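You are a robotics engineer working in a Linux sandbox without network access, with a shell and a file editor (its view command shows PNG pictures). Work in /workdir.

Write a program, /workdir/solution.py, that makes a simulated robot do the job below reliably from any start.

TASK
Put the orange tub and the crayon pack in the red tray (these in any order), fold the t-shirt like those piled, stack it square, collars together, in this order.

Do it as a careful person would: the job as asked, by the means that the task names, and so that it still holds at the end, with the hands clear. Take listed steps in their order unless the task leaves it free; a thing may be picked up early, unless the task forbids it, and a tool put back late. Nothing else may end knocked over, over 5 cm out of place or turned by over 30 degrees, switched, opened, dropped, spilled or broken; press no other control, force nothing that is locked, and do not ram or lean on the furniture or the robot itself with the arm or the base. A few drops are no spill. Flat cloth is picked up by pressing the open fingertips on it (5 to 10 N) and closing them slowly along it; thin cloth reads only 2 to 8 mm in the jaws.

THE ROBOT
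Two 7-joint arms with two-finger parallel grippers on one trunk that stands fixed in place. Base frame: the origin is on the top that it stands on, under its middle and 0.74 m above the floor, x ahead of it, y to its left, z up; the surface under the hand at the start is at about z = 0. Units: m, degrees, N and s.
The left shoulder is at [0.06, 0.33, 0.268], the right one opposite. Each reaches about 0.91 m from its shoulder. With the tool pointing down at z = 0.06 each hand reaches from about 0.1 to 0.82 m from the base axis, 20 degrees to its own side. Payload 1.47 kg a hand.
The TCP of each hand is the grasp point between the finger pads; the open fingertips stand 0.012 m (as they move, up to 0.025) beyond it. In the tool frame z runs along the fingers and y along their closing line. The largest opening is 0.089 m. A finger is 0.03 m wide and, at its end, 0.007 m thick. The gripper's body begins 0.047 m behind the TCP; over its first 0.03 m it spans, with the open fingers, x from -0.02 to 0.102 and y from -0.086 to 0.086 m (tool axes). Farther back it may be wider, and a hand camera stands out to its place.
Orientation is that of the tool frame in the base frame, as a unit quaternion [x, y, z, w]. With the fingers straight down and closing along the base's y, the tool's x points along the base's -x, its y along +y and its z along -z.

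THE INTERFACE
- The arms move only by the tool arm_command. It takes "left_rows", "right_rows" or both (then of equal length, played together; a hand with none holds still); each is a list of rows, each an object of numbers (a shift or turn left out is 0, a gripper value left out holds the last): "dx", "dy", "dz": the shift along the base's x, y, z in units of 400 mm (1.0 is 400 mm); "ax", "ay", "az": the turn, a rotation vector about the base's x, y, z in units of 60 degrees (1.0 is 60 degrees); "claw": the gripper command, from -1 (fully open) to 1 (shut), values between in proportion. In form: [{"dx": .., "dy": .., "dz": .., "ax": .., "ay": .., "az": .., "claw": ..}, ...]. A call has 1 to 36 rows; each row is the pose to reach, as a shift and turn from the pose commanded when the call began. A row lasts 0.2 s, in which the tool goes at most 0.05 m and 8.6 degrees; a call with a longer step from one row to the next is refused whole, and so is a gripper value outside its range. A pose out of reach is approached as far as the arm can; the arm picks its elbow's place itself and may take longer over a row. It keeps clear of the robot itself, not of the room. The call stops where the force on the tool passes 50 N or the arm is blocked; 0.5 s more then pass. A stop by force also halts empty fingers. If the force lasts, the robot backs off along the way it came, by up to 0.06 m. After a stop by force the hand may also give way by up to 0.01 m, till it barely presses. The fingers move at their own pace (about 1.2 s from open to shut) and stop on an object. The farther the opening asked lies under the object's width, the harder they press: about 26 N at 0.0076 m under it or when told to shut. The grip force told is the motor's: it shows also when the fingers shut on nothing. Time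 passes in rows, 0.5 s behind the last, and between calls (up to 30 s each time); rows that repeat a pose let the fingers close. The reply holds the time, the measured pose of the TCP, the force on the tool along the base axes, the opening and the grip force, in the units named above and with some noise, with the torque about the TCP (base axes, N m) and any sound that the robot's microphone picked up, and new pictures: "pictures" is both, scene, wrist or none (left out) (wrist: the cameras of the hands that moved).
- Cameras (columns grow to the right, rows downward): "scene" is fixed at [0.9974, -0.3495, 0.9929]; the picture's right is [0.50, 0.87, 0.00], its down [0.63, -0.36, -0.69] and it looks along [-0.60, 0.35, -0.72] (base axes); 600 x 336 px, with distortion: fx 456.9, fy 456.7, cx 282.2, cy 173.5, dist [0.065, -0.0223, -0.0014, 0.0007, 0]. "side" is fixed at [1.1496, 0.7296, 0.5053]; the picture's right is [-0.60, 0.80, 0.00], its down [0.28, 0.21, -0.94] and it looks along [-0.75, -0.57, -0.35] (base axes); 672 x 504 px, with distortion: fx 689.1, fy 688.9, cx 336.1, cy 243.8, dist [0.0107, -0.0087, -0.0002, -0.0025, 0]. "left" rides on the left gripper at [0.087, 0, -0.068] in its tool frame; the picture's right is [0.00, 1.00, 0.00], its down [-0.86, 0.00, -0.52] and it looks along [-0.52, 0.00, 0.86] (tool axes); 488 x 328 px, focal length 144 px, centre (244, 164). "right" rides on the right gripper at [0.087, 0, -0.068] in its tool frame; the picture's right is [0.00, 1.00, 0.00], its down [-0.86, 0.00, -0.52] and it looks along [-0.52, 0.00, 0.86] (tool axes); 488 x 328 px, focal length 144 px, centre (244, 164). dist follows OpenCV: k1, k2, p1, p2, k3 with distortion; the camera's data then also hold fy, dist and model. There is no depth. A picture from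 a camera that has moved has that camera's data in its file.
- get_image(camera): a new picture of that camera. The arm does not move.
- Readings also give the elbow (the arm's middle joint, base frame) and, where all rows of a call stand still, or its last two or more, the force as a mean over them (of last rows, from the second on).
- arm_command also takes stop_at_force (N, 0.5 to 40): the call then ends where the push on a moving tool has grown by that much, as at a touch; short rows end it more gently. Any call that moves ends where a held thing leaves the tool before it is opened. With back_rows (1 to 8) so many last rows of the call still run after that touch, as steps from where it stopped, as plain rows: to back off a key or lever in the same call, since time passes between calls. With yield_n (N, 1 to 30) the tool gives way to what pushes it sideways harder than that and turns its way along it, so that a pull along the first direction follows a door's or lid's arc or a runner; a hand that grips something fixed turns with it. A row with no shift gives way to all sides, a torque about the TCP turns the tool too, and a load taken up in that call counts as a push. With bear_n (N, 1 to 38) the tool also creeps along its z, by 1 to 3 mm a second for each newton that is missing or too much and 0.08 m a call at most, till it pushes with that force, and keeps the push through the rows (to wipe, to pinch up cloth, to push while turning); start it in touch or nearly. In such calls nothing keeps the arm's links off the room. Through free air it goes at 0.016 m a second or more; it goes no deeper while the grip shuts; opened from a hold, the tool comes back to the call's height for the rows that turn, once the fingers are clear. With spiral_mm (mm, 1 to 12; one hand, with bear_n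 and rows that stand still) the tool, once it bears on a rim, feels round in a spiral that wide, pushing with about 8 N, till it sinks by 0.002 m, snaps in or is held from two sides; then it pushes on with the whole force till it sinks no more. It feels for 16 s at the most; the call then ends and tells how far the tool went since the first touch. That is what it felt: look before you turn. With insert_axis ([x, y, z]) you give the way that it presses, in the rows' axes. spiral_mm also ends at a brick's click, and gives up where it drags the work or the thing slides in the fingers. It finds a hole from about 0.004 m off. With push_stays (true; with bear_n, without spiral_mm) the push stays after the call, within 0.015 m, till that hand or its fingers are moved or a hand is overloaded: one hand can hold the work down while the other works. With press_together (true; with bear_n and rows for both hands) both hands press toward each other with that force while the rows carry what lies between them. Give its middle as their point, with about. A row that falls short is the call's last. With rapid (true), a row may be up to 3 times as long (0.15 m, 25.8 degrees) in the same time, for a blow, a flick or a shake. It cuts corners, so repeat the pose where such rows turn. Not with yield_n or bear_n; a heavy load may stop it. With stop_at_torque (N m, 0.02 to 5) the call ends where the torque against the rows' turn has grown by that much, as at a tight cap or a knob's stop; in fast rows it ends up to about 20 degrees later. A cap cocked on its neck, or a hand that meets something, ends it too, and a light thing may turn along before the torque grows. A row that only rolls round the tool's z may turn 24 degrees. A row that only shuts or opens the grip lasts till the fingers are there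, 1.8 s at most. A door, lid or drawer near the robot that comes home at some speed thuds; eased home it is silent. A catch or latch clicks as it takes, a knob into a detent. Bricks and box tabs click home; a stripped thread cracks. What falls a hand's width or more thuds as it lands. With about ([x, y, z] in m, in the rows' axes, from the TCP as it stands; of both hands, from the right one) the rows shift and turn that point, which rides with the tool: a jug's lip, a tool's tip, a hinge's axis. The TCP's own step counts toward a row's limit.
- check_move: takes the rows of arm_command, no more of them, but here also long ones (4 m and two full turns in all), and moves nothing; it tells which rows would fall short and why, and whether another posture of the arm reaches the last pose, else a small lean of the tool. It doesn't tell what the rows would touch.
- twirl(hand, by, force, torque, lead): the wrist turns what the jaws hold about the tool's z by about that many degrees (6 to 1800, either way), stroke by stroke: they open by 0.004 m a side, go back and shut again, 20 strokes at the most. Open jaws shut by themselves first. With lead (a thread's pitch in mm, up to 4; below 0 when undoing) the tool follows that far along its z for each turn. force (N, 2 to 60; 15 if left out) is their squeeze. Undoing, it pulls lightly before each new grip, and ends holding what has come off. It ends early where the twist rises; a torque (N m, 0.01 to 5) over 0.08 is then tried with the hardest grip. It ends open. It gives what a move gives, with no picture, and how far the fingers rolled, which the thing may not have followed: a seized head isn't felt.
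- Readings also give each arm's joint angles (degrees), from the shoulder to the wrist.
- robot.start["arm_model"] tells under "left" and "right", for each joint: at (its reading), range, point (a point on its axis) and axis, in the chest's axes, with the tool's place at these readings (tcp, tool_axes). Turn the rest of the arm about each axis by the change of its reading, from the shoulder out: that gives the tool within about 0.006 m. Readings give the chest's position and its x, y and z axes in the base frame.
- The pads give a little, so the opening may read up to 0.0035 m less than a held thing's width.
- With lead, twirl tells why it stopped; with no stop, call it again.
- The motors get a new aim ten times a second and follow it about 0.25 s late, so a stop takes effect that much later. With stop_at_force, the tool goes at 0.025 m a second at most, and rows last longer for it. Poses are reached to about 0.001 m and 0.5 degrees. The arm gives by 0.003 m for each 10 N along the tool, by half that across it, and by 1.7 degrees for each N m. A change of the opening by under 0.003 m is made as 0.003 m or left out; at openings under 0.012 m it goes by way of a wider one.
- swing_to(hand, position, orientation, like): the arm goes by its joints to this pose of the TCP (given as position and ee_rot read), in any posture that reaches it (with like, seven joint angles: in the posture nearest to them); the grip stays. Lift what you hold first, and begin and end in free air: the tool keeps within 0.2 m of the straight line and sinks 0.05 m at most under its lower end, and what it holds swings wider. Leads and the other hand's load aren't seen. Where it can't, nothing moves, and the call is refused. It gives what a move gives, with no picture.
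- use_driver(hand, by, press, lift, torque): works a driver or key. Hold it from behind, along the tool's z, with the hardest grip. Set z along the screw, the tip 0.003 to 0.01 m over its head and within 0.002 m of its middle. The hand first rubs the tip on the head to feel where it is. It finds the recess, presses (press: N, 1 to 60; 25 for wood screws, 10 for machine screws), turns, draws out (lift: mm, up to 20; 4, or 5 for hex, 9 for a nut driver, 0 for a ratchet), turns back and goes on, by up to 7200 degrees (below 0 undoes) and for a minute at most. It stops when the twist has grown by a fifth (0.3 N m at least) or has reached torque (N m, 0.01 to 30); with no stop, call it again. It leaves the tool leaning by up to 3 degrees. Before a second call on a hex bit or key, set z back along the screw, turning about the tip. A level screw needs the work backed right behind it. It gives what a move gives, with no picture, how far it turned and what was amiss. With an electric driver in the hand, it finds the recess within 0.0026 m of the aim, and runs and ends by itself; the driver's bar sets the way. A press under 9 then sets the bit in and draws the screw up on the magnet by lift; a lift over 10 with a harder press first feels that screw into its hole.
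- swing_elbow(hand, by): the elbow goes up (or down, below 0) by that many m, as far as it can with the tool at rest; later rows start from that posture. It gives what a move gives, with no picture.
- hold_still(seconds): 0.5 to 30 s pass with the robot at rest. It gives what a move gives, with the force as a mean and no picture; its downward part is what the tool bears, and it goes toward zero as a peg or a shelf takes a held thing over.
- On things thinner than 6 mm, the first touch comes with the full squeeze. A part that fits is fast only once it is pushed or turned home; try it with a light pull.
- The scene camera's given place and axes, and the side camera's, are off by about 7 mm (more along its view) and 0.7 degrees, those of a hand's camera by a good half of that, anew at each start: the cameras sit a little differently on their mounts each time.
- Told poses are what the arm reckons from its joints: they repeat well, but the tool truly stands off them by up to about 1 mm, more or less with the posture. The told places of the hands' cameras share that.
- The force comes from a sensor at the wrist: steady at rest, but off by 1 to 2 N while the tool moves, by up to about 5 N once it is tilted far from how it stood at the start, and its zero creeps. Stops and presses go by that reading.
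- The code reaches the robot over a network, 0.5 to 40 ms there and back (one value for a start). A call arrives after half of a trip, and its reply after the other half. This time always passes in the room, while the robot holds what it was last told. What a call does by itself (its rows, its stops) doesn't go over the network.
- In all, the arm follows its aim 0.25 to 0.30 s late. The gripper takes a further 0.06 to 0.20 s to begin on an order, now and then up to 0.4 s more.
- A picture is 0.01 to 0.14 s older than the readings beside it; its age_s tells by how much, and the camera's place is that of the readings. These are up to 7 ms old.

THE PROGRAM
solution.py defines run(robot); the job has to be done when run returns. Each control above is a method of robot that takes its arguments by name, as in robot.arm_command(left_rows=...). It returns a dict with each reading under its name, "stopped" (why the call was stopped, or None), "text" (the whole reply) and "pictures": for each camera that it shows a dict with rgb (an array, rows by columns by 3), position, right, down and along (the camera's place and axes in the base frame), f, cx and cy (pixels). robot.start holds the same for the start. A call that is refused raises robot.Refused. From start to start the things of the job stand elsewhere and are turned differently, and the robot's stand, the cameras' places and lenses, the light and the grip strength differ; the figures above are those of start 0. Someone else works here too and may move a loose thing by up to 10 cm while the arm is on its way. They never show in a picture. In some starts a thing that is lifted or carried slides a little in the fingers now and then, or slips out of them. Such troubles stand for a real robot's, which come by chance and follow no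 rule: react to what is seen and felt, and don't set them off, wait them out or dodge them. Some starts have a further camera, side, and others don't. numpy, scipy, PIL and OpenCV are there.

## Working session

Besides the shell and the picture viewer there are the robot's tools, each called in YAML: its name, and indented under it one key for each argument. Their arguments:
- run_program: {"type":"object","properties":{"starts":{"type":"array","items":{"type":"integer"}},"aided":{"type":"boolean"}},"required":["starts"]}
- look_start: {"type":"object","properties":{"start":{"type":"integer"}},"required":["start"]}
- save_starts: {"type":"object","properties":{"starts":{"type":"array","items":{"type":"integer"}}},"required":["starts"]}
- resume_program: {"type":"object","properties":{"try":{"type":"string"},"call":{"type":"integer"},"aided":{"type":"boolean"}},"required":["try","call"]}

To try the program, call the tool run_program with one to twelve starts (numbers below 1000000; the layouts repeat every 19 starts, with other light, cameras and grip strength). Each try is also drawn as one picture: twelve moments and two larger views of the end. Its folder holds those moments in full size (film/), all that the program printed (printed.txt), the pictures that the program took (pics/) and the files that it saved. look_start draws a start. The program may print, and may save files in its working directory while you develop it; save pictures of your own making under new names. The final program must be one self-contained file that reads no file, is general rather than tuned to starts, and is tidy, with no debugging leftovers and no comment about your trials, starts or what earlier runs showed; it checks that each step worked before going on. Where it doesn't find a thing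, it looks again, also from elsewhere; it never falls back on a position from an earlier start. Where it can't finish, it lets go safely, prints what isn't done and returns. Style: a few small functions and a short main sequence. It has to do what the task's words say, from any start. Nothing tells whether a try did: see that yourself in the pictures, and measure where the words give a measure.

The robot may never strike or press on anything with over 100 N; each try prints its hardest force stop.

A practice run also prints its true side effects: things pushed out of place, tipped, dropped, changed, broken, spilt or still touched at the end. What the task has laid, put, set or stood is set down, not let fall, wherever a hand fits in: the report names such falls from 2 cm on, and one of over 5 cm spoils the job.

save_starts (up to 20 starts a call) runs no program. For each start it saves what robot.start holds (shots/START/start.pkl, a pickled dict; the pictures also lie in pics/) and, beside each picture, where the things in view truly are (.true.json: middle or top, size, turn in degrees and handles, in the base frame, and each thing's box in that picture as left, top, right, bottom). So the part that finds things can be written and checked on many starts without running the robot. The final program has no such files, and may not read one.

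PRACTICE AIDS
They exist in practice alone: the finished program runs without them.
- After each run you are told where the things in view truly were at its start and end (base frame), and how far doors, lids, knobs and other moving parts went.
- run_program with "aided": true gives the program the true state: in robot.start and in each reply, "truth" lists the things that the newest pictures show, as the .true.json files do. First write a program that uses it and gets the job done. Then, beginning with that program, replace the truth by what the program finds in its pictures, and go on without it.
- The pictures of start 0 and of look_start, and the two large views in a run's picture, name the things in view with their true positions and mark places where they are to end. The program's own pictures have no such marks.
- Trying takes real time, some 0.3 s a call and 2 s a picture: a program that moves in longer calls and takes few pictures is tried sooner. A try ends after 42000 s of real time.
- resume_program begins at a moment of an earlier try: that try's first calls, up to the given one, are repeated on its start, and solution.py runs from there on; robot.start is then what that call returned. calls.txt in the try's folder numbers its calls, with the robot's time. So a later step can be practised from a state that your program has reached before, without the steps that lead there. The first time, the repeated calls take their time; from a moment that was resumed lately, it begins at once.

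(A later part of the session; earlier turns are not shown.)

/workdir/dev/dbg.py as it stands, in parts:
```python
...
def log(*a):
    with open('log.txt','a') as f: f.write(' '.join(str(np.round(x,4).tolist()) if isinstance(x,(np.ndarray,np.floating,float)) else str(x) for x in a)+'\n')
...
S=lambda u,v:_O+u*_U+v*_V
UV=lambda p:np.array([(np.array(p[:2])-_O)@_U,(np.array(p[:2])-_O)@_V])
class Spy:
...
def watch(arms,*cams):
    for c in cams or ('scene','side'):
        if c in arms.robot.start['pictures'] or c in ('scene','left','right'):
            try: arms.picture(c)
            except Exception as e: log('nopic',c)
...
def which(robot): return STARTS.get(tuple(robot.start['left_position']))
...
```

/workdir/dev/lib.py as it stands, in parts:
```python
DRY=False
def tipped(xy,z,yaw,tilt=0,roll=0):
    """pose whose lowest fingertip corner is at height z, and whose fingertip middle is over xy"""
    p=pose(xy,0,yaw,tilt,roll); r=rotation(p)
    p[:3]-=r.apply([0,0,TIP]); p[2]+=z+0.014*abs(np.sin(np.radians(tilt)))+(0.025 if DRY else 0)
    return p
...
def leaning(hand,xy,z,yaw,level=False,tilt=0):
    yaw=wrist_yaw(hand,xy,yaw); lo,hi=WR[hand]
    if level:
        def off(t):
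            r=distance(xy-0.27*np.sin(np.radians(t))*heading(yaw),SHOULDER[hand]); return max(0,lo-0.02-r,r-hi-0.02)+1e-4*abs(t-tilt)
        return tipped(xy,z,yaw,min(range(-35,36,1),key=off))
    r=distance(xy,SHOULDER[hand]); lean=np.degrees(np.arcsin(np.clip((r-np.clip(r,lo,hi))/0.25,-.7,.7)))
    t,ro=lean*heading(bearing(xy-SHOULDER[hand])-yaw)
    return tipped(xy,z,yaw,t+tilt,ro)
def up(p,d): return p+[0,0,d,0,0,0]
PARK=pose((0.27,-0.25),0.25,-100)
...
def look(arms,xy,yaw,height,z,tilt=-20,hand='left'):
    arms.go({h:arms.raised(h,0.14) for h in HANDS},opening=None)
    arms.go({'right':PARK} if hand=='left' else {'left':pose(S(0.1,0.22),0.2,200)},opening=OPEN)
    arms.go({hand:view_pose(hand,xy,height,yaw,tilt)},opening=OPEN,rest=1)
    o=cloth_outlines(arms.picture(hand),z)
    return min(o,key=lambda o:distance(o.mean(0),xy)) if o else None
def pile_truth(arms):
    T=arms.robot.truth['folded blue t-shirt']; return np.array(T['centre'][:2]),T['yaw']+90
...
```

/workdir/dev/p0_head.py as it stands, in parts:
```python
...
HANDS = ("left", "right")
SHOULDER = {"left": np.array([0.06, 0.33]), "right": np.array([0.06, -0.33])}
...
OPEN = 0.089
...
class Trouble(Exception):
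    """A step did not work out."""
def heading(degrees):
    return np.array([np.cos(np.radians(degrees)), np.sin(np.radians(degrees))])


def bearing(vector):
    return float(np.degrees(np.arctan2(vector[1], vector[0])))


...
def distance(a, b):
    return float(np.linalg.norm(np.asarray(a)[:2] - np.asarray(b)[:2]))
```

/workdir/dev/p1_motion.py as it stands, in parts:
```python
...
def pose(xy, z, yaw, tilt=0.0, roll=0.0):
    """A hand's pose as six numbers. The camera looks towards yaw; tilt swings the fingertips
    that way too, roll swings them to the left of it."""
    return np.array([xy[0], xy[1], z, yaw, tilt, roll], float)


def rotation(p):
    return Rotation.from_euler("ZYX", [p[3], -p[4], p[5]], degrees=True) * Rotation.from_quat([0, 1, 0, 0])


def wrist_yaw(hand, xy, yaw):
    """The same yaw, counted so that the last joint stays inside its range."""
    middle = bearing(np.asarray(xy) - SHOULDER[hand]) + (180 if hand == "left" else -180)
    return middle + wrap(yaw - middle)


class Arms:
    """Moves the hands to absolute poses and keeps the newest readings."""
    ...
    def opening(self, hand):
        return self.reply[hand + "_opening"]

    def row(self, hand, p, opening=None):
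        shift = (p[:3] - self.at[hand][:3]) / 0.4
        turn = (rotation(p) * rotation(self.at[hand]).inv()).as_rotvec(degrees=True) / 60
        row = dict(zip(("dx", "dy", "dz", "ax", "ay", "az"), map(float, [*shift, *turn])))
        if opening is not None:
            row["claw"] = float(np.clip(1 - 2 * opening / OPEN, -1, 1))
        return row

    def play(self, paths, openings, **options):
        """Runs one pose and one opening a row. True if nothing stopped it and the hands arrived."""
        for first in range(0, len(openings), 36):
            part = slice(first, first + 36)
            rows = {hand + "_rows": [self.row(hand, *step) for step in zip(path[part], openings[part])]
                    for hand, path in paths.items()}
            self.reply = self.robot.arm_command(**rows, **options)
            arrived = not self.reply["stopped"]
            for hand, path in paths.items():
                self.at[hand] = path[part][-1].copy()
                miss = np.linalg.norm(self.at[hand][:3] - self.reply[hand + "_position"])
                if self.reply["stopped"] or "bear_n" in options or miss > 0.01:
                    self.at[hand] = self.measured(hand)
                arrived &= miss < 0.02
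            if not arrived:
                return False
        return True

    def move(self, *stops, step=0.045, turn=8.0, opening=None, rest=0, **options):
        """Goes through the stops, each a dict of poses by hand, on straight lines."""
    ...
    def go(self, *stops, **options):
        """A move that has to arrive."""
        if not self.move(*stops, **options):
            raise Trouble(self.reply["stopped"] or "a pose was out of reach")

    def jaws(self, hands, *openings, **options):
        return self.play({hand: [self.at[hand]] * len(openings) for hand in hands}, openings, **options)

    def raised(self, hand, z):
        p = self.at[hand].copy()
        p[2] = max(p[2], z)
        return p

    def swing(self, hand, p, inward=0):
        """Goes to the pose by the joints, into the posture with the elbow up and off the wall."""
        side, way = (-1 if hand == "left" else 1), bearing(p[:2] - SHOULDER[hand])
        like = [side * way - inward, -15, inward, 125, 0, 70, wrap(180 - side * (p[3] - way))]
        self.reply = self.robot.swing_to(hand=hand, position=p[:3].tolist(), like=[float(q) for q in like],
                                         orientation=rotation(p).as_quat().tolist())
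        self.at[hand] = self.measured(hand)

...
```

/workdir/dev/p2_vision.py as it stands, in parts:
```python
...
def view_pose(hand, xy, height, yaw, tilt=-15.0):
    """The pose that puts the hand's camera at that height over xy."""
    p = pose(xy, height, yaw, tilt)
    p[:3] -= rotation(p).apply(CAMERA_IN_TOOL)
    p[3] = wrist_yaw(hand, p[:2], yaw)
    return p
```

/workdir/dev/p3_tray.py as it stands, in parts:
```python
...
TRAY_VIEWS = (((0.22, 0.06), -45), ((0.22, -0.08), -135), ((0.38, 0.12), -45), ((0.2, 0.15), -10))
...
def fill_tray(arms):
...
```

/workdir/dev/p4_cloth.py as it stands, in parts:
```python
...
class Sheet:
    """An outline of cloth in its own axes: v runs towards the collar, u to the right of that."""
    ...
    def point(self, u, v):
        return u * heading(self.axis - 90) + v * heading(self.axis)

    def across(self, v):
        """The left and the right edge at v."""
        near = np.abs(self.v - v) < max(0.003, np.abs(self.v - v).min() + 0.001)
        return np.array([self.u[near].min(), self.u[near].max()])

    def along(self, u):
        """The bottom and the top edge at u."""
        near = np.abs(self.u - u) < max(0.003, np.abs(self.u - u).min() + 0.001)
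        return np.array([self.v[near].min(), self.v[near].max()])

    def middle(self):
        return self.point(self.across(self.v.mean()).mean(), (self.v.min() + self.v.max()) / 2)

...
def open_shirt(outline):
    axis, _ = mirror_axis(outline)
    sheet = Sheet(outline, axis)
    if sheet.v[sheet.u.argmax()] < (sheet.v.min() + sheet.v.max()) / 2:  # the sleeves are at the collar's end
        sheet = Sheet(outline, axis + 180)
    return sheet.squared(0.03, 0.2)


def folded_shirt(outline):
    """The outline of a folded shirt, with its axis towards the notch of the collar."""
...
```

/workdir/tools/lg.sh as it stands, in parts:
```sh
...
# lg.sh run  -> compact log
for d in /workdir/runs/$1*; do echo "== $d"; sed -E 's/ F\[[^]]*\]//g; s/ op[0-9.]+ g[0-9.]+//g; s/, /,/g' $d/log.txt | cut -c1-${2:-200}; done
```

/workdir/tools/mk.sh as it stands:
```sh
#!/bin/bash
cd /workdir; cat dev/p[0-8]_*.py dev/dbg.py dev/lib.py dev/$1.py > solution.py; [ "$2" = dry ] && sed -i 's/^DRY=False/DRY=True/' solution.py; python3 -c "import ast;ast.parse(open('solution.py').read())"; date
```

View /workdir/out/a.png

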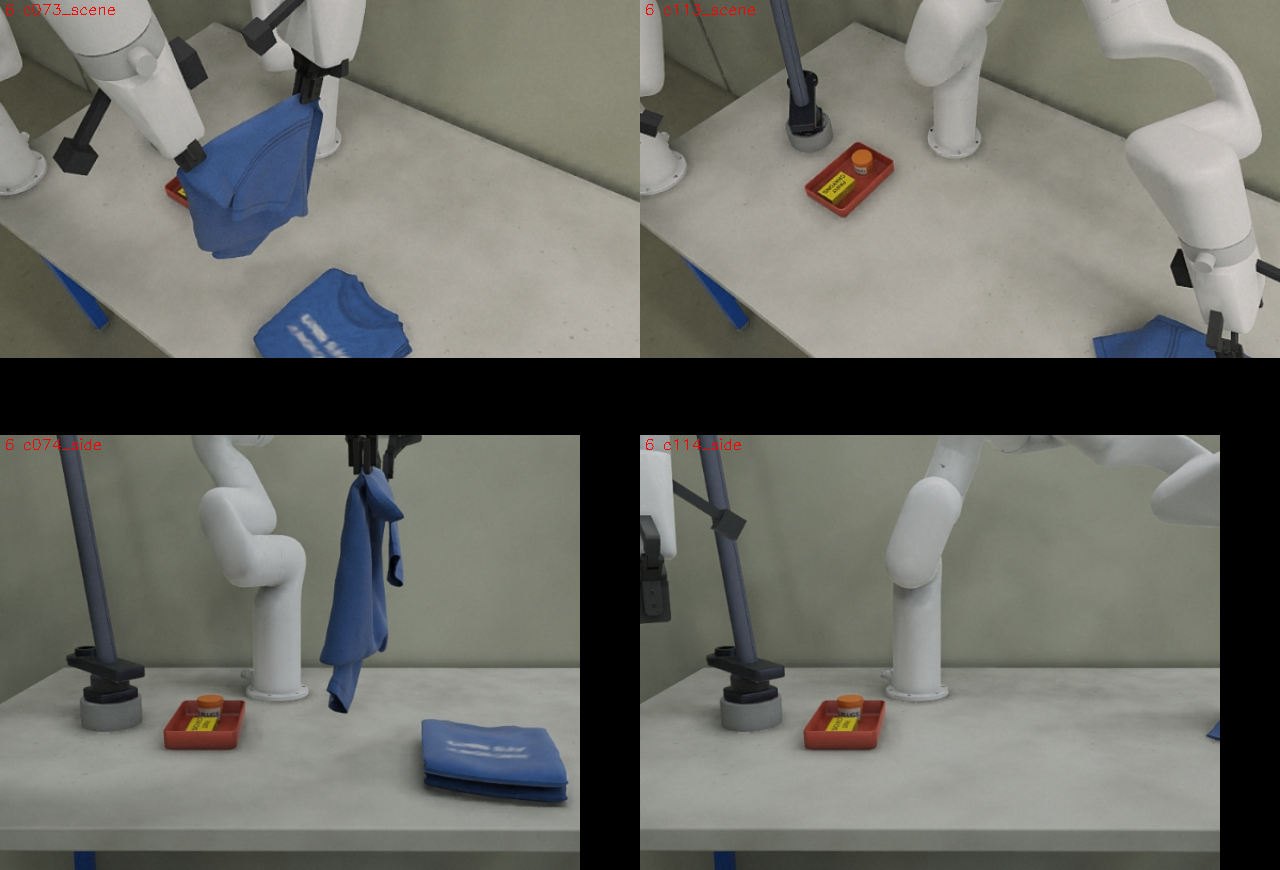

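```bash
cd /workdir; python3 - <<'E'
s=open('dev/p1_motion.py').read()
s=s.replace("""                if self.reply["stopped"] or "bear_n" in options or miss > 0.01:
""","""                if self.reply["stopped"] or "bear_n" in options or miss > 0.01 or self.force(hand) < 2.5:
""")
s=s.replace("""    def row(self""","""    def force(self, hand):
        return float(np.linalg.norm(self.reply[hand + "_ft_force"]))

    def row(self""")
open('dev/p1_motion.py','w').write(s)
E
cat > dev/e9.py <<'E'
def pinch(arms,poses,op,N=7):
    arms.swing('left',up(poses['left'],0.1),15)
    arms.go({'right':up(poses['right'],0.1)},opening=op)
    arms.go({h:up(p,0.02) for h,p in poses.items()},opening=op)
    if DRY: arms.go(poses); arms.jaws(HANDS,0); watch(arms); return
    hands=list(HANDS)
    for attempt in range(3):
        arms.go({h:poses[h] for h in hands},step=0.02)
        for _ in range(3):
            light=[h for h in hands if arms.force(h)<4]
            if light: arms.jaws(light,op,bear_n=N)
        arms.jaws(hands,op,0,bear_n=N)
        hands=[h for h in hands if arms.opening(h)<0.0024]
        if not hands: return
        log('RETRY',hands); op+=0.006
        arms.jaws(hands,op); arms.move({h:up(poses[h],0.012) for h in hands})
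    raise Trouble('no pinch')

def let_go(arms,op):
    arms.jaws(HANDS,op)
    above={h:up(arms.at[h],0.06) for h in HANDS}
    if not arms.move(above,step=0.03): arms.go(above,step=0.03)

def halve(arms,P):
    sh=open_shirt(look(arms,np.array((0.45,0.31)),315,0.46,0.004,-12))
    v=sh.v.max()-P['L']; l,r=sh.across(v); mid=(l+r)/2
    log('shirt',sh.axis,r-l,np.ptp(sh.u),np.ptp(sh.v))
    g={'right':sh.point(l+0.018,v),'left':sh.point(r-0.018,v)}; half=(r-l)/2-0.018+0.004
    pinch(arms,{h:leaning(h,g[h],0.002,sh.axis+90,True) for h in HANDS},P['op1'])
    def at(c,z,a=135): return {h:leaning(h,c+(half if h=='left' else -half)*heading(a-90),z,a+90) for h in HANDS}
    c0=sh.point(mid,v); C=S(-0.34,-0.036)
    arms.go(at(c0,0.08,sh.axis),at(c0,0.33,sh.axis),at(S(-0.15,0.12),0.33),at(C+0.2*heading(135),0.31),step=P['step'],rest=2)
    arms.go(at(C+0.205*heading(135),0.215),at(C+0.025*heading(135),0.02),at(C+0.008*heading(135),0.011),step=P['step'])
    let_go(arms,0.02)
    return C

def see_pile(arms,xy,z=0.035,height=0.3,tilt=-30):
    o=look(arms,xy-0.03*heading(30),215,height,z,tilt); sh=folded_shirt(o); c=sh.middle()
    T=pile_truth(arms); log('pile',UV(c),sh.axis,np.ptp(sh.u),np.ptp(sh.v),'truth',UV(T[0]),T[1])
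    return c,sh.axis

def slide(arms,c0,a0,c1,a1,N):
    y=wrist_yaw('left',c0,200); top=0.03
    at=lambda c,a:tipped(c,top,y+a-a0,-22)
    arms.go({'left':up(at(c0,a0),0.06)},{'left':up(at(c0,a0),0.02)},opening=0.08)
    arms.move({'left':up(at(c0,a0),-0.02)},step=0.01,stop_at_force=2)
    arms.move({'left':arms.at['left']},rest=3,bear_n=N)
    p=at(c1,a1); p[2]=arms.at['left'][2]
    for q in np.linspace(arms.at['left'],p,P['seg']+1)[1:]:
        q[2]=arms.at['left'][2]; arms.move({'left':q},step=0.02,bear_n=N)
    p=up(arms.at['left'],0.06)
    if not arms.move({'left':p},step=0.02): arms.go({'left':p},step=0.03)

def zlay(arms,sh,mid,v,c,a,P):
    TL={'left':-P['tl'],'right':P['tl']}; W=P['W']; V={'right':0.021,'left':P['vl']}
    pinch(arms,{h:leaning(h,sh.point(mid+W/2,v+V[h]),0.003,sh.axis,True,TL[h]) for h in HANDS},P['op2'])
    def lifted(b,z): return {h:leaning(h,sh.point(mid+W/2-b,v+V[h]),z,sh.axis,False,TL[h]) for h in HANDS}
    def at(x,z,ten=P['ten']): return {h:leaning(h,c+x*heading(a-90)+(V[h]+P['v0']+(ten if h=='left' else -ten)/2)*heading(a),0.042+z,a,False,TL[h]) for h in HANDS}
    arms.go(lifted(0.01,0.06),step=P['step'])
    arms.go(lifted(0.03,0.3),at(-0.1,0.35),at(P['x0'],0.35),step=P['step'],rest=2); watch(arms)
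    arms.go(at(*P['e1']),step=P['step']); watch(arms)
    arms.go(at(-W/2,P['ha']),step=P['step']); watch(arms)
    arms.go(at(P['xr']-0.02,0.035),at(P['xr'],0.02),step=P['step'])
    let_go(arms,0.028)

def push(arms,c0,a0,c1,a1):
    t=np.linspace(0,1,15)[:,None]; d=distance(c0,c1)/3
    k=[c0,c0+d*heading(a0-90),c1-d*heading(a1-90),c1]
    path=(1-t)**3*k[0]+3*(1-t)**2*t*k[1]+3*(1-t)*t**2*k[2]+t**3*k[3]
    ways=[bearing(w) for w in (1-t)**2*(k[1]-k[0])+2*(1-t)*t*(k[2]-k[1])+t**2*(k[3]-k[2])]
    def at(c,w,back=0,z=0.021):
        xy=c-(0.089+0.019+back)*heading(w); return {'left':pose(xy,z,wrist_yaw('left',xy,w+180),-30)}
    arms.swing('left',at(c0,ways[0],0.035,0.14)['left'],15)
    arms.go(at(c0,ways[0],0.035,0.05),opening=OPEN)
    arms.go(at(c0,ways[0],0.035),step=0.02)
    arms.go(*[at(c,w) for c,w in zip(path,ways)],step=P['ps']); watch(arms)
    arms.go(at(c1,ways[-1],0.03),at(c1,ways[-1],0.03,0.14),step=0.03)

def job(arms,P):
    arms.swing('left',view_pose('left',(0.66,0.5),0.33,215,-30),15)
    home,HA=see_pile(arms,np.array((0.69,0.52)),height=0.33)
    arms.swing('right',view_pose('right',TRAY_VIEWS[0][0],0.36,-45))
    if not DRY: fill_tray(arms)
    arms.go({'right':arms.raised('right',0.15)},{'right':PARK})
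    arms.swing('left',view_pose('left',(0.45,0.31),0.46,315,-12),15)
    C=halve(arms,P); W=P['W']
    arms.swing('left',view_pose('left',home-0.03*heading(30),0.3,215,-30),15)
    home,HA=see_pile(arms,home)
    a=135; work=S(P['wu'],float(np.clip(UV(home)[1]-0.06,0.10,0.14)))
    if not DRY:
        slide(arms,home,HA,work,a,P['N0']); work,a=see_pile(arms,work)
    o=look(arms,C+0.11*heading(135),-45,0.4,0.006,-20,'right'); arms.go({'right':PARK})
    if DRY: sh=Sheet(np.array([C]),135); mid=sh.u[0]; v=sh.v[0]
    else:
        sh=Sheet(o,135); us=C@heading(45)+np.linspace(-0.12,0.12,13); k=np.polyfit(us,[sh.along(u)[0] for u in us],1)
        sh=Sheet(o,135+np.degrees(np.arctan(k[0]))); c=C@heading(sh.axis-90)
        v=np.mean([sh.along(c+u)[0] for u in (-0.1,0,0.1)]); mid=sh.across(v+0.025).mean()
        log('after1',sh.axis,UV(sh.point(mid,v)),np.ptp(sh.across(v+0.025)),[np.round(sh.along(mid+u)[1]-v,3) for u in (-0.15,-0.09,-0.05,0,0.05,0.09,0.15)])
    log('WORK',work,a)
    zlay(arms,sh,mid,v,work,a,P)
    if DRY: arms.go({'right':arms.raised('right',0.15)},{'right':PARK}); push(arms,work,a,work+0.1*heading(45),a); return
    see_pile(arms,work,0.055); watch(arms)
    push(arms,work,a,home,HA)
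    see_pile(arms,home,0.055); log('HOME',home,HA,UV(home))

BASE=dict(W=0.182,L=0.229,op1=0.028,op2=0.036,ten=0.008,step=0.035,N0=6,seg=1,tl=12,vl=0.18,v0=-0.108,x0=0.08,e1=(-0.21,0.12),ha=0.165,xr=0.076,ps=0.02,wu=-0.005)
VAR={13:{},3:dict(e1=(-0.19,0.15),seg=3),4:dict(e1=(-0.23,0.09),seg=2),7:dict(e1=(-0.19,0.12),op2=0.032,ha=0.15),6:dict(L=0.225,step=0.025,vl=0.185,ps=0.012),1:dict(e1=(-0.225,0.12),ten=0.012,N0=5,seg=3),
 0:dict(e1=(-0.17,0.16),ten=0.004),9:dict(e1=(-0.21,0.09),ha=0.14,ps=0.03)}
def run(robot):
    global P
    P=dict(BASE,**VAR.get(which(robot),{})); log(P)
    arms=Arms(Spy(robot))
    try: job(arms,P)
    except Trouble as e: log('TROUBLE',e)
E
tools/mk.sh e9 dry
```

```text
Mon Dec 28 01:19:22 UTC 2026
```

run_program:
  starts: [13,6]
  aided: true

```text
start 13: the program ran to its end; ended at 79 s after 60 calls; force stops 0; side effects: none; picture: runs/015_start13/film.png
truly, at the start (base frame, m): orange tub middle [0.197, -0.147, 0.021], turned 19.0 degrees; odds tray top [0.156, 0.085, 0.004], turned 135.0 degrees; crayon pack middle [0.304, -0.073, 0.011], turned -173.0 degrees; blue t-shirt middle [0.446, 0.309, 0.002], its own corners (two of the hem, then the upper outer ends) [[0.491, 0.028, 0.002], [0.727, 0.262, 0.002], [0.544, 0.568, 0.003], [0.186, 0.213, 0.003]], the middle of its top edge [0.303, 0.453, 0.002], 100% lying open; folded blue t-shirt middle [0.788, 0.498, 0.031], turned 50.0 degrees; folded blue t-shirt middle [0.781, 0.511, 0.01], turned 47.0 degrees
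truly, at the end (base frame, m): orange tub middle [0.197, -0.147, 0.021], turned 19.0 degrees; odds tray top [0.156, 0.085, 0.004], turned 135.0 degrees; crayon pack middle [0.304, -0.073, 0.011], turned -173.0 degrees; blue t-shirt middle [0.446, 0.309, 0.002], its own corners (two of the hem, then the upper outer ends) [[0.491, 0.028, 0.002], [0.727, 0.262, 0.002], [0.544, 0.568, 0.003], [0.186, 0.213, 0.003]], the middle of its top edge [0.303, 0.453, 0.002], 100% lying open

start 6: the program ran to its end; ended at 82 s after 65 calls; force stops 0; side effects: none; picture: runs/015_start6/film.png
truly, at the start (base frame, m): orange tub middle [0.282, 0.012, 0.021], turned 17.0 degrees; odds tray top [0.156, 0.085, 0.004], turned 135.0 degrees; crayon pack middle [0.42, 0.053, 0.011], turned -31.0 degrees; blue t-shirt middle [0.452, 0.326, 0.002], its own corners (two of the hem, then the upper outer ends) [[0.498, 0.045, 0.002], [0.733, 0.28, 0.002], [0.549, 0.586, 0.003], [0.192, 0.229, 0.003]], the middle of its top edge [0.308, 0.47, 0.002], 100% lying open; folded blue t-shirt middle [0.721, 0.635, 0.031], turned 46.0 degrees; folded blue t-shirt middle [0.719, 0.648, 0.01], turned 43.0 degrees; red tray middle [0.156, 0.085, 0.015], turned 135.0 degrees
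truly, at the end (base frame, m): orange tub middle [0.282, 0.012, 0.021], turned 17.0 degrees; odds tray top [0.156, 0.085, 0.004], turned 135.0 degrees; crayon pack middle [0.42, 0.053, 0.011], turned -31.0 degrees; blue t-shirt middle [0.452, 0.326, 0.002], its own corners (two of the hem, then the upper outer ends) [[0.498, 0.045, 0.002], [0.733, 0.28, 0.002], [0.549, 0.586, 0.003], [0.192, 0.229, 0.003]], the middle of its top edge [0.308, 0.47, 0.002], 100% lying open
```

```bash
cd /workdir; grep -E "^pile|TROUBLE" runs/015_start*/log.txt; sed -n '/WORK/,$p' runs/015_start6/log.txt | grep -v get_image | sed -E 's/, /,/g; s/ op[0-9.]+ g[0-9.]+//g' | cut -c1-250; tail -3 runs/015_start13/log.txt | cut -c1-330
```

```text
runs/015_start13/log.txt:pile [0.3634, 0.1206] 140.9778 0.1778 0.2176 truth [0.3592, 0.1153] 140.0
runs/015_start13/log.txt:pile [0.3633, 0.1171] 140.7942 0.1781 0.2154 truth [0.3592, 0.1153] 140.0
runs/015_start13/log.txt:TROUBLE a pose was out of reach
runs/015_start6/log.txt:pile [0.4109, 0.2618] 136.7664 0.1801 0.2156 truth [0.4087, 0.2595] 136.0
runs/015_start6/log.txt:pile [0.4091, 0.2639] 136.9903 0.1799 0.2179 truth [0.4087, 0.2595] 136.0
runs/015_start6/log.txt:TROUBLE a pose was out of reach
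WORK [0.513,0.258] 135
[51] t=65.4 3s L uv[-0.249,0.154] z0.1556 F[0.1,0.6,-0.2] eL[-0.36,0.57] q[6,-28,35,155,27,39,-25] 
[52] t=67.1 3s R uv[-0.446,-0.039] z0.2197 F[-0.4,-0.1,-0.1]  
[53] t=68.7 2s R uv[-0.356,-0.031] z0.192 F[0.0,0.1,0.0]  
[54] t=70.2 3s R uv[-0.267,-0.021] z0.1613 F[-0.2,0.2,0.4]  
[55] t=71.0 2s R uv[-0.249,-0.02] z0.1559 F[-0.6,0.0,0.2]  
[56] t=72.5 3s L uv[-0.249,0.154] z0.0747 F[0.4,0.5,0.0] R uv[-0.249,-0.02] z0.0746 F[0.1,0.1,0.2] eL[-0.32,0.51] q[3,-12,41,160,25,18,-22] 
[57] t=73.3 2s L uv[-0.248,0.154] z0.0559 F[0.1,0.9,-0.3] R uv[-0.248,-0.021] z0.0564 F[0.0,0.5,0.0] eL[-0.3,0.48] q[1,-6,43,161,22,12,-21] 
[58] t=74.6 4s L uv[-0.249,0.154] z0.0555 F[0.1,0.4,-0.2] R uv[-0.248,-0.021] z0.0554 F[-0.1,0.4,0.2] eL[-0.3,0.48] q[1,-6,43,161,22,12,-20] 
[61] t=76.0 4s L uv[-0.259,0.154] z0.1133 F[0.1,0.3,0.0] R uv[-0.259,-0.02] z0.1131 F[0.2,0.1,0.3] eL[-0.34,0.55] q[7,-21,39,158,28,28,-23] 
[62] t=77.6 3s L uv[-0.269,0.155] z0.2323 F[0.3,0.6,-0.3] R uv[-0.269,-0.021] z0.2327 F[-0.1,0.3,0.1] eL[-0.38,0.61] q[7,-37,32,147,25,55,-21] 
[63] t=79.2 5s L uv[-0.279,0.154] z0.3525 F[-0.2,0.9,0.0] R uv[-0.279,-0.021] z0.3517 F[0.0,0.1,-0.1] eL[-0.38,0.61] q[7,-38,26,129,19,75,-17] 
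[64] t=80.7 6s L uv[-0.183,0.194] z0.4032 F[0.0,0.6,0.0] R uv[-0.182,0.016] z0.4036 F[-0.2,0.3,0.2] eL[-0.38,0.61] q[3,-38,14,123,15,83,-29] 
[65] t=81.8 4s L uv[-0.144,0.21] z0.424 F[0.1,0.3,0.0] R uv[-0.153,0.027] z0.4189 F[-0.1,0.1,0.0] eL[-0.37,0.6] q[2,-35,9,118,12,86,-34] 
TROUBLE a pose was out of reach
[59] t=78.2 4s L uv[-0.192, 0.165] z0.3989 F[0.2, 0.4, 0.7] op0.0 g16.8 R uv[-0.192, -0.008] z0.3984 F[0.7, 0.1, 0.1] op0.0 g17.2 eL[-0.38, 0.59] q[-1, -34, 20, 120, 17, 82, -29] 
[60] t=79.4 3s L uv[-0.133, 0.176] z0.4286 F[0.3, 0.2, 0.6] op0.0 g17.1 R uv[-0.155, -0.002] z0.4168 F[0.7, -0.2, 0.0] op0.0 g16.7 eL[-0.36, 0.57] q[-3, -29, 14, 113, 14, 85, -34] 
TROUBLE a pose was out of reach
```

```bash
cd /workdir; python3 - <<'E'
s=open('dev/lib.py').read()
s=s.replace("""    r=distance(xy,SHOULDER[hand]); lean=np.degrees(np.arcsin(np.clip((r-np.clip(r,lo,hi))/0.25,-.7,.7)))
    t,ro=lean*heading(bearing(xy-SHOULDER[hand])-yaw)
    return tipped(xy,z,yaw,t+tilt,ro)
""","""    for lean in range(0,61):
        t,ro=lean*heading(bearing(xy-SHOULDER[hand])-yaw); p=tipped(xy,z,yaw,t+tilt,ro)
        if np.linalg.norm(p[:3]-rotation(p).apply([0,0,0.27])-[*SHOULDER[hand],0.268])<0.675: break
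    return p
""")
open('dev/lib.py','w').write(s)
E
tools/mk.sh e9 dry
```

```text
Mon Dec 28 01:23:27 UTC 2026
```

run_program:
  starts: [4,6]
  aided: true

```text
start 4: the program ran to its end; ended at 120 s after 90 calls; force stops 0; side effects: none; picture: runs/016_start4/film.png
truly, at the start (base frame, m): orange tub middle [0.258, -0.052, 0.021], turned 13.0 degrees; odds tray top [0.156, 0.085, 0.004], turned 135.0 degrees; crayon pack middle [0.137, -0.093, 0.011], turned 145.0 degrees; blue t-shirt middle [0.42, 0.321, 0.002], its own corners (two of the hem, then the upper outer ends) [[0.474, 0.041, 0.002], [0.702, 0.283, 0.002], [0.51, 0.583, 0.003], [0.163, 0.216, 0.003]], the middle of its top edge [0.272, 0.46, 0.002], 100% lying open; red tray middle [0.156, 0.085, 0.015], turned 135.0 degrees
truly, at the end (base frame, m): orange tub middle [0.258, -0.052, 0.021], turned 13.0 degrees; odds tray top [0.156, 0.085, 0.004], turned 135.0 degrees; crayon pack middle [0.137, -0.093, 0.011], turned 145.0 degrees; blue t-shirt middle [0.449, 0.347, 0.004], its own corners (two of the hem, then the upper outer ends) [[0.553, 0.115, 0.002], [0.719, 0.34, 0.002], [0.493, 0.606, 0.002], [0.253, 0.191, 0.001]], the middle of its top edge [0.273, 0.455, 0.002], 93% lying open; red tray middle [0.156, 0.085, 0.015], turned 135.0 degrees; folded blue t-shirt middle [0.779, 0.535, 0.031], turned 60.0 degrees

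start 6: the program ran to its end; ended at 120 s after 96 calls; force stops 0; side effects: none; picture: runs/016_start6/film.png
truly, at the start (base frame, m): orange tub middle [0.282, 0.012, 0.021], turned 17.0 degrees; odds tray top [0.156, 0.085, 0.004], turned 135.0 degrees; crayon pack middle [0.42, 0.053, 0.011], turned -31.0 degrees; blue t-shirt middle [0.452, 0.326, 0.002], its own corners (two of the hem, then the upper outer ends) [[0.498, 0.045, 0.002], [0.733, 0.28, 0.002], [0.549, 0.586, 0.003], [0.192, 0.229, 0.003]], the middle of its top edge [0.308, 0.47, 0.002], 100% lying open; folded blue t-shirt middle [0.721, 0.635, 0.031], turned 46.0 degrees; folded blue t-shirt middle [0.719, 0.648, 0.01], turned 43.0 degrees; red tray middle [0.156, 0.085, 0.015], turned 135.0 degrees
truly, at the end (base frame, m): orange tub middle [0.282, 0.012, 0.021], turned 17.0 degrees; odds tray top [0.156, 0.085, 0.004], turned 135.0 degrees; crayon pack middle [0.42, 0.053, 0.011], turned -31.0 degrees; blue t-shirt middle [0.477, 0.342, 0.004], its own corners (two of the hem, then the upper outer ends) [[0.553, 0.113, 0.013], [0.741, 0.296, 0.002], [0.546, 0.592, 0.001], [0.282, 0.206, 0.001]], the middle of its top edge [0.311, 0.466, 0.002], 88% lying open; red tray middle [0.156, 0.085, 0.015], turned 135.0 degrees
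```

```bash
cd /workdir; grep -E "TROUBLE" runs/016_start*/log.txt; sed -n '/WORK/,$p' runs/016_start6/log.txt | grep -v get_image | tail -n +12| sed -E 's/, /,/g; s/ op[0-9.]+ g[0-9.]+//g; s/t=[0-9.]+ [0-9]+s//' | cut -c1-250; tail -3 runs/016_start4/log.txt | cut -c1-330
```

```text
[63]  L uv[-0.278,0.154] z0.352 F[0.0,0.7,-0.1] R uv[-0.279,-0.02] z0.3522 F[-0.2,0.0,-0.1] eL[-0.39,0.61] q[6,-39,27,129,20,75,-18] 
[64]  L uv[-0.183,0.194] z0.4035 F[0.2,0.6,-0.1] R uv[-0.187,0.016] z0.4036 F[-0.2,0.5,0.2] eL[-0.38,0.61] q[3,-38,14,123,14,83,-29] 
[65]  L uv[-0.082,0.226] z0.4442 F[0.0,0.4,-0.2] R uv[-0.093,0.044] z0.441 F[0.0,0.1,-0.1] eL[-0.35,0.58] q[1,-29,3,111,9,89,-40] 
[66]  L uv[0.03,0.225] z0.4445 F[-0.1,0.3,-0.1] R uv[0.013,0.045] z0.4365 F[0.1,-0.1,-0.1] eL[-0.29,0.53] q[-1,-14,-4,98,8,88,-50] 
[67]  L uv[0.074,0.227] z0.4442 F[0.2,0.5,-0.1] R uv[0.055,0.045] z0.4351 F[0.2,0.1,0.4] eL[-0.26,0.51] q[-2,-8,-7,92,8,88,-55] 
[70]  L uv[-0.022,0.226] z0.3678 F[0.3,0.4,0.0] R uv[-0.035,0.045] z0.3615 F[-0.2,0.0,-0.1] eL[-0.33,0.57] q[0,-25,-1,121,8,76,-47] 
[71]  L uv[-0.118,0.227] z0.2913 F[0.0,0.2,-0.3] R uv[-0.125,0.044] z0.2881 F[0.1,0.2,0.2] eL[-0.38,0.62] q[2,-39,7,143,12,67,-40] 
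[72]  L uv[-0.215,0.226] z0.2143 F[0.1,0.5,0.3] R uv[-0.215,0.043] z0.2146 F[0.0,-0.1,0.1] eL[-0.39,0.66] q[11,-49,18,159,21,57,-30] 
[75]  L uv[-0.115,0.226] z0.252 F[-0.1,0.4,-0.2] R uv[-0.117,0.044] z0.2519 F[-0.3,0.3,0.3] eL[-0.37,0.61] q[3,-38,7,148,13,60,-41] 
[76]  L uv[-0.096,0.226] z0.2594 F[-0.1,0.3,-0.2] R uv[-0.099,0.044] z0.2586 F[-0.2,0.1,0.0] eL[-0.37,0.6] q[2,-35,5,146,12,60,-43] 
[79]  L uv[-0.004,0.227] z0.1776 F[0.0,0.4,-0.3] R uv[-0.012,0.045] z0.1765 F[0.4,0.2,0.2] eL[-0.3,0.54] q[0,-16,-1,145,12,43,-55] 
[80]  L uv[0.071,0.226] z0.1143 F[0.0,0.3,-0.1] R uv[0.059,0.044] z0.1116 F[0.2,0.3,0.5] eL[-0.23,0.47] q[-2,1,-6,137,17,34,-67] 
[81]  L uv[0.071,0.226] z0.1142 F[0.1,0.3,-0.2] R uv[0.059,0.044] z0.1115 F[0.1,0.1,0.2] eL[-0.23,0.47] q[-2,1,-6,137,17,34,-67] 
[82]  L uv[0.07,0.226] z0.1747 F[-0.1,0.6,-0.2] R uv[0.059,0.044] z0.171 F[0.0,0.1,-0.2] eL[-0.25,0.5] q[-2,-5,-6,134,12,44,-62] 
[83]  R uv[-0.081,0.022] z0.1904 F[0.2,0.3,-0.1]  
[84]  R uv[-0.256,-0.005] z0.2127 F[0.1,-0.2,-0.1]  
[85]  R uv[-0.429,-0.031] z0.2369 F[0.0,0.3,-0.1]  
[86]  R uv[-0.537,-0.047] z0.2489 F[0.2,0.2,0.4]  
[87]  L uv[-0.148,0.14] z0.1395 F[0.5,0.6,-0.6] eL[-0.32,0.5] q[-10,-12,48,145,-30,43,105] 
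[88]  L uv[-0.147,0.139] z0.0502 F[0.5,0.4,-0.3] eL[-0.22,0.43] q[-14,10,51,144,-63,43,134] 
[89]  L uv[-0.148,0.14] z0.0207 F[0.4,0.1,-0.3] eL[-0.19,0.41] q[-11,18,47,142,-71,45,141] 
[90]  L uv[-0.098,0.14] z0.0221 F[0.2,0.1,-0.6] eL[-0.18,0.42] q[-14,18,43,141,-74,42,136] 
[91]  L uv[-0.063,0.14] z0.0202 F[0.5,0.0,0.2] eL[-0.17,0.42] q[-17,19,40,139,-78,40,134] 
[92]  L uv[-0.028,0.14] z0.0214 F[0.0,0.2,0.1] eL[-0.16,0.42] q[-19,21,38,137,-79,39,130] 
[93]  L uv[-0.013,0.14] z0.0207 F[0.0,0.2,0.7] eL[-0.15,0.42] q[-19,21,36,136,-80,39,129] 
[96]  L uv[-0.043,0.141] z0.1402 F[0.5,0.6,-0.7] eL[-0.28,0.47] q[-23,-5,45,142,-41,36,99] 
[88] get_image scene
[89] get_image side
[90] t=120.0 23s L uv[-0.043, 0.101] z0.1401 F[-0.1, 0.3, 0.1] op0.089 g0.1 eL[-0.25, 0.45] q[4, 2, 20, 133, -45, 42, 104] 
```

```bash
cd /workdir; python3 - <<'E'
s=open('dev/e9.py').read()
s=s.replace("def at(x,z,ten=P['ten']): return","def at(x,z,shift=0,ten=P['ten']): return").replace("0.042+z,a,False,TL[h])","0.042+z,a,False,TL[h]+shift)")
s=s.replace("arms.go(at(*P['e1']),","arms.go(at(*P['e1'],8),").replace("float(np.clip(UV(home)[1]-0.06,0.10,0.14))","0.10")
open('dev/e9.py','w').write(s)
E
tools/mk.sh e9
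```

```text
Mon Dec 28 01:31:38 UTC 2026
```

run_program:
  starts: [13,3,4,7,6,1,0,9]
  aided: true

```text
start 13: the program ran to its end; ended at 159 s after 110 calls; force stops 0; side effects: none; picture: runs/017_start13/film.png
truly, at the start (base frame, m): orange tub middle [0.197, -0.147, 0.021], turned 19.0 degrees; odds tray top [0.156, 0.085, 0.004], turned 135.0 degrees; crayon pack middle [0.304, -0.073, 0.011], turned -173.0 degrees; blue t-shirt middle [0.446, 0.309, 0.002], its own corners (two of the hem, then the upper outer ends) [[0.491, 0.028, 0.002], [0.727, 0.262, 0.002], [0.544, 0.568, 0.003], [0.186, 0.213, 0.003]], the middle of its top edge [0.303, 0.453, 0.002], 100% lying open; folded blue t-shirt middle [0.788, 0.498, 0.031], turned 50.0 degrees; folded blue t-shirt middle [0.781, 0.511, 0.01], turned 47.0 degrees
truly, at the end (base frame, m): orange tub middle [0.122, 0.117, 0.025], turned 17.0 degrees; odds tray top [0.156, 0.086, 0.004], turned 135.0 degrees; crayon pack middle [0.178, 0.057, 0.015], turned 134.0 degrees; blue t-shirt middle [0.795, 0.488, 0.043], its own corners (two of the hem, then the upper outer ends) [[0.687, 0.479, 0.016], [0.747, 0.565, 0.043], [0.756, 0.489, 0.045], [0.736, 0.456, 0.046]], the middle of its top edge [0.713, 0.582, 0.047], 34% lying open; red tray middle [0.156, 0.086, 0.015], turned 135.0 degrees

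start 3: the program ran to its end; ended at 156 s after 107 calls; force stops 0; side effects: none; picture: runs/017_start3/film.png
truly, at the start (base frame, m): orange tub middle [0.316, 0.031, 0.021], turned -147.0 degrees; odds tray top [0.156, 0.085, 0.004], turned 135.0 degrees; crayon pack middle [0.261, -0.139, 0.011], turned 136.0 degrees; blue t-shirt middle [0.419, 0.307, 0.002], its own corners (two of the hem, then the upper outer ends) [[0.454, 0.023, 0.002], [0.699, 0.249, 0.002], [0.527, 0.562, 0.002], [0.156, 0.22, 0.003]], the middle of its top edge [0.282, 0.456, 0.002], 100% lying open; folded blue t-shirt middle [0.773, 0.546, 0.031], turned 24.0 degrees; red tray middle [0.156, 0.085, 0.015], turned 135.0 degrees
truly, at the end (base frame, m): orange tub middle [0.119, 0.123, 0.025], turned -147.0 degrees; odds tray top [0.156, 0.086, 0.004], turned 135.0 degrees; crayon pack middle [0.179, 0.06, 0.015], turned 135.0 degrees; blue t-shirt middle [0.786, 0.533, 0.053], its own corners (two of the hem, then the upper outer ends) [[0.708, 0.602, 0.043], [0.775, 0.631, 0.043], [0.744, 0.548, 0.049], [0.8, 0.567, 0.043]], the middle of its top edge [0.741, 0.636, 0.044], 31% lying open; folded blue t-shirt middle [0.776, 0.545, 0.031], turned 23.0 degrees; folded blue t-shirt middle [0.772, 0.554, 0.01], turned 25.0 degrees; red tray middle [0.156, 0.086, 0.015], turned 135.0 degrees

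start 4: the program ran to its end; ended at 166 s after 106 calls; force stops 0; side effects: none; picture: runs/017_start4/film.png
truly, at the start (base frame, m): orange tub middle [0.258, -0.052, 0.021], turned 13.0 degrees; odds tray top [0.156, 0.085, 0.004], turned 135.0 degrees; crayon pack middle [0.137, -0.093, 0.011], turned 145.0 degrees; blue t-shirt middle [0.42, 0.321, 0.002], its own corners (two of the hem, then the upper outer ends) [[0.474, 0.041, 0.002], [0.702, 0.283, 0.002], [0.51, 0.583, 0.003], [0.163, 0.216, 0.003]], the middle of its top edge [0.272, 0.46, 0.002], 100% lying open; red tray middle [0.156, 0.085, 0.015], turned 135.0 degrees
truly, at the end (base frame, m): orange tub middle [0.127, 0.118, 0.025], turned 14.0 degrees; odds tray top [0.156, 0.086, 0.004], turned 135.0 degrees; crayon pack middle [0.18, 0.064, 0.015], turned 135.0 degrees; blue t-shirt middle [0.797, 0.531, 0.044], its own corners (two of the hem, then the upper outer ends) [[0.678, 0.511, 0.016], [0.739, 0.618, 0.043], [0.761, 0.537, 0.043], [0.748, 0.5, 0.044]], the middle of its top edge [0.706, 0.601, 0.043], 33% lying open; red tray middle [0.156, 0.086, 0.015], turned 135.0 degrees

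start 7: the program ran to its end; ended at 170 s after 112 calls; force stops 0; side effects: none; picture: runs/017_start7/film.png
truly, at the start (base frame, m): orange tub middle [0.294, -0.102, 0.021], turned -87.0 degrees; odds tray top [0.156, 0.085, 0.004], turned 135.0 degrees; crayon pack middle [0.355, -0.007, 0.011], turned 173.0 degrees; blue t-shirt middle [0.428, 0.323, 0.002], its own corners (two of the hem, then the upper outer ends) [[0.471, 0.041, 0.002], [0.709, 0.274, 0.002], [0.528, 0.582, 0.003], [0.167, 0.229, 0.003]], the middle of its top edge [0.286, 0.468, 0.002], 100% lying open; folded blue t-shirt middle [0.787, 0.503, 0.031], turned 45.0 degrees; folded blue t-shirt middle [0.786, 0.517, 0.01], turned 42.0 degrees
truly, at the end (base frame, m): orange tub middle [0.122, 0.115, 0.025], turned -87.0 degrees; odds tray top [0.156, 0.085, 0.004], turned 135.0 degrees; crayon pack middle [0.183, 0.053, 0.015], turned 135.0 degrees; blue t-shirt middle [0.804, 0.48, 0.054], its own corners (two of the hem, then the upper outer ends) [[0.808, 0.505, 0.047], [0.787, 0.436, 0.049], [0.742, 0.496, 0.052], [0.801, 0.541, 0.043]], the middle of its top edge [0.722, 0.59, 0.043], 31% lying open; folded blue t-shirt middle [0.787, 0.502, 0.031], turned 43.0 degrees; folded blue t-shirt middle [0.781, 0.513, 0.01], turned 43.0 degrees; red tray middle [0.156, 0.085, 0.015], turned 135.0 degrees

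start 6: the program ran to its end; ended at 167 s after 106 calls; force stops 0; side effects: none; picture: runs/017_start6/film.png
truly, at the start (base frame, m): orange tub middle [0.282, 0.012, 0.021], turned 17.0 degrees; odds tray top [0.156, 0.085, 0.004], turned 135.0 degrees; crayon pack middle [0.42, 0.053, 0.011], turned -31.0 degrees; blue t-shirt middle [0.452, 0.326, 0.002], its own corners (two of the hem, then the upper outer ends) [[0.498, 0.045, 0.002], [0.733, 0.28, 0.002], [0.549, 0.586, 0.003], [0.192, 0.229, 0.003]], the middle of its top edge [0.308, 0.47, 0.002], 100% lying open; folded blue t-shirt middle [0.721, 0.635, 0.031], turned 46.0 degrees; folded blue t-shirt middle [0.719, 0.648, 0.01], turned 43.0 degrees; red tray middle [0.156, 0.085, 0.015], turned 135.0 degrees
truly, at the end (base frame, m): orange tub middle [0.123, 0.114, 0.025], turned 18.0 degrees; odds tray top [0.156, 0.085, 0.004], turned 135.0 degrees; crayon pack middle [0.182, 0.056, 0.015], turned -45.0 degrees; blue t-shirt middle [0.741, 0.632, 0.052], its own corners (two of the hem, then the upper outer ends) [[0.636, 0.678, 0.043], [0.693, 0.724, 0.043], [0.711, 0.614, 0.047], [0.732, 0.665, 0.043]], the middle of its top edge [0.672, 0.715, 0.053], 30% lying open; red tray middle [0.156, 0.085, 0.015], turned 135.0 degrees

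start 1: the program ran to its end; ended at 178 s after 111 calls; force stops 0; side effects: none; picture: runs/017_start1/film.png
truly, at the start (base frame, m): orange tub middle [0.369, 0.062, 0.021], turned -66.0 degrees; odds tray top [0.156, 0.085, 0.004], turned 135.0 degrees; crayon pack middle [0.093, -0.078, 0.011], turned -64.0 degrees; blue t-shirt middle [0.452, 0.326, 0.002], its own corners (two of the hem, then the upper outer ends) [[0.498, 0.045, 0.002], [0.733, 0.28, 0.002], [0.549, 0.586, 0.003], [0.192, 0.229, 0.003]], the middle of its top edge [0.308, 0.47, 0.002], 100% lying open; folded blue t-shirt middle [0.787, 0.526, 0.031], turned 15.0 degrees; folded blue t-shirt middle [0.79, 0.534, 0.01], turned 12.0 degrees
truly, at the end (base frame, m): orange tub middle [0.122, 0.121, 0.025], turned -67.0 degrees; crayon pack middle [0.176, 0.064, 0.015], turned -45.0 degrees; blue t-shirt middle [0.778, 0.521, 0.04], its own corners (two of the hem, then the upper outer ends) [[0.687, 0.547, 0.013], [0.786, 0.614, 0.046], [0.755, 0.564, 0.043], [0.706, 0.521, 0.041]], the middle of its top edge [0.737, 0.641, 0.043], 37% lying open; folded blue t-shirt middle [0.793, 0.547, 0.031], turned 25.0 degrees; folded blue t-shirt middle [0.794, 0.558, 0.01], turned 23.0 degrees; red tray middle [0.156, 0.085, 0.015], turned 135.0 degrees

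start 0: the program ran to its end; ended at 165 s after 112 calls; force stops 0; side effects: none; picture: runs/017_start0/film.png
truly, at the start (base frame, m): orange tub middle [0.47, 0.014, 0.021], turned 41.0 degrees; odds tray top [0.156, 0.085, 0.004], turned 135.0 degrees; crayon pack middle [0.232, -0.11, 0.011], turned -89.0 degrees; blue t-shirt middle [0.452, 0.326, 0.002], its own corners (two of the hem, then the upper outer ends) [[0.498, 0.045, 0.002], [0.733, 0.28, 0.002], [0.549, 0.586, 0.003], [0.192, 0.229, 0.003]], the middle of its top edge [0.308, 0.47, 0.002], 100% lying open; red tray middle [0.156, 0.085, 0.015], turned 135.0 degrees
truly, at the end (base frame, m): orange tub middle [0.118, 0.119, 0.025], turned 41.0 degrees; odds tray top [0.156, 0.086, 0.004], turned 135.0 degrees; crayon pack middle [0.176, 0.06, 0.015], turned -45.0 degrees; blue t-shirt middle [0.746, 0.641, 0.053], its own corners (two of the hem, then the upper outer ends) [[0.656, 0.684, 0.043], [0.695, 0.728, 0.043], [0.703, 0.633, 0.051], [0.745, 0.688, 0.043]], the middle of its top edge [0.663, 0.718, 0.047], 30% lying open; folded blue t-shirt middle [0.733, 0.639, 0.031], turned 47.0 degrees; folded blue t-shirt middle [0.72, 0.647, 0.01], turned 48.0 degrees; red tray middle [0.156, 0.086, 0.015], turned 135.0 degrees

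start 9: the program ran to its end; ended at 164 s after 104 calls; force stops 0; side effects: none; picture: runs/017_start9/film.png
truly, at the start (base frame, m): orange tub middle [0.425, -0.014, 0.021], turned 84.0 degrees; odds tray top [0.156, 0.085, 0.004], turned 135.0 degrees; crayon pack middle [0.122, -0.103, 0.011], turned 119.0 degrees; blue t-shirt middle [0.455, 0.283, 0.002], its own corners (two of the hem, then the upper outer ends) [[0.504, 0.002, 0.002], [0.737, 0.24, 0.002], [0.55, 0.543, 0.003], [0.197, 0.183, 0.003]], the middle of its top edge [0.31, 0.425, 0.002], 100% lying open; folded blue t-shirt middle [0.71, 0.609, 0.031], turned 25.0 degrees; folded blue t-shirt middle [0.712, 0.619, 0.01], turned 22.0 degrees; red tray middle [0.156, 0.085, 0.015], turned 135.0 degrees
truly, at the end (base frame, m): orange tub middle [0.124, 0.109, 0.025], turned 84.0 degrees; odds tray top [0.156, 0.086, 0.004], turned 135.0 degrees; crayon pack middle [0.173, 0.058, 0.015], turned 136.0 degrees; blue t-shirt middle [0.724, 0.587, 0.054], its own corners (two of the hem, then the upper outer ends) [[0.665, 0.663, 0.044], [0.706, 0.677, 0.043], [0.681, 0.597, 0.06], [0.744, 0.624, 0.043]], the middle of its top edge [0.683, 0.694, 0.046], 30% lying open; folded blue t-shirt middle [0.712, 0.604, 0.031], turned 23.0 degrees; folded blue t-shirt middle [0.708, 0.614, 0.01], turned 24.0 degrees; red tray middle [0.156, 0.086, 0.015], turned 135.0 degrees
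```

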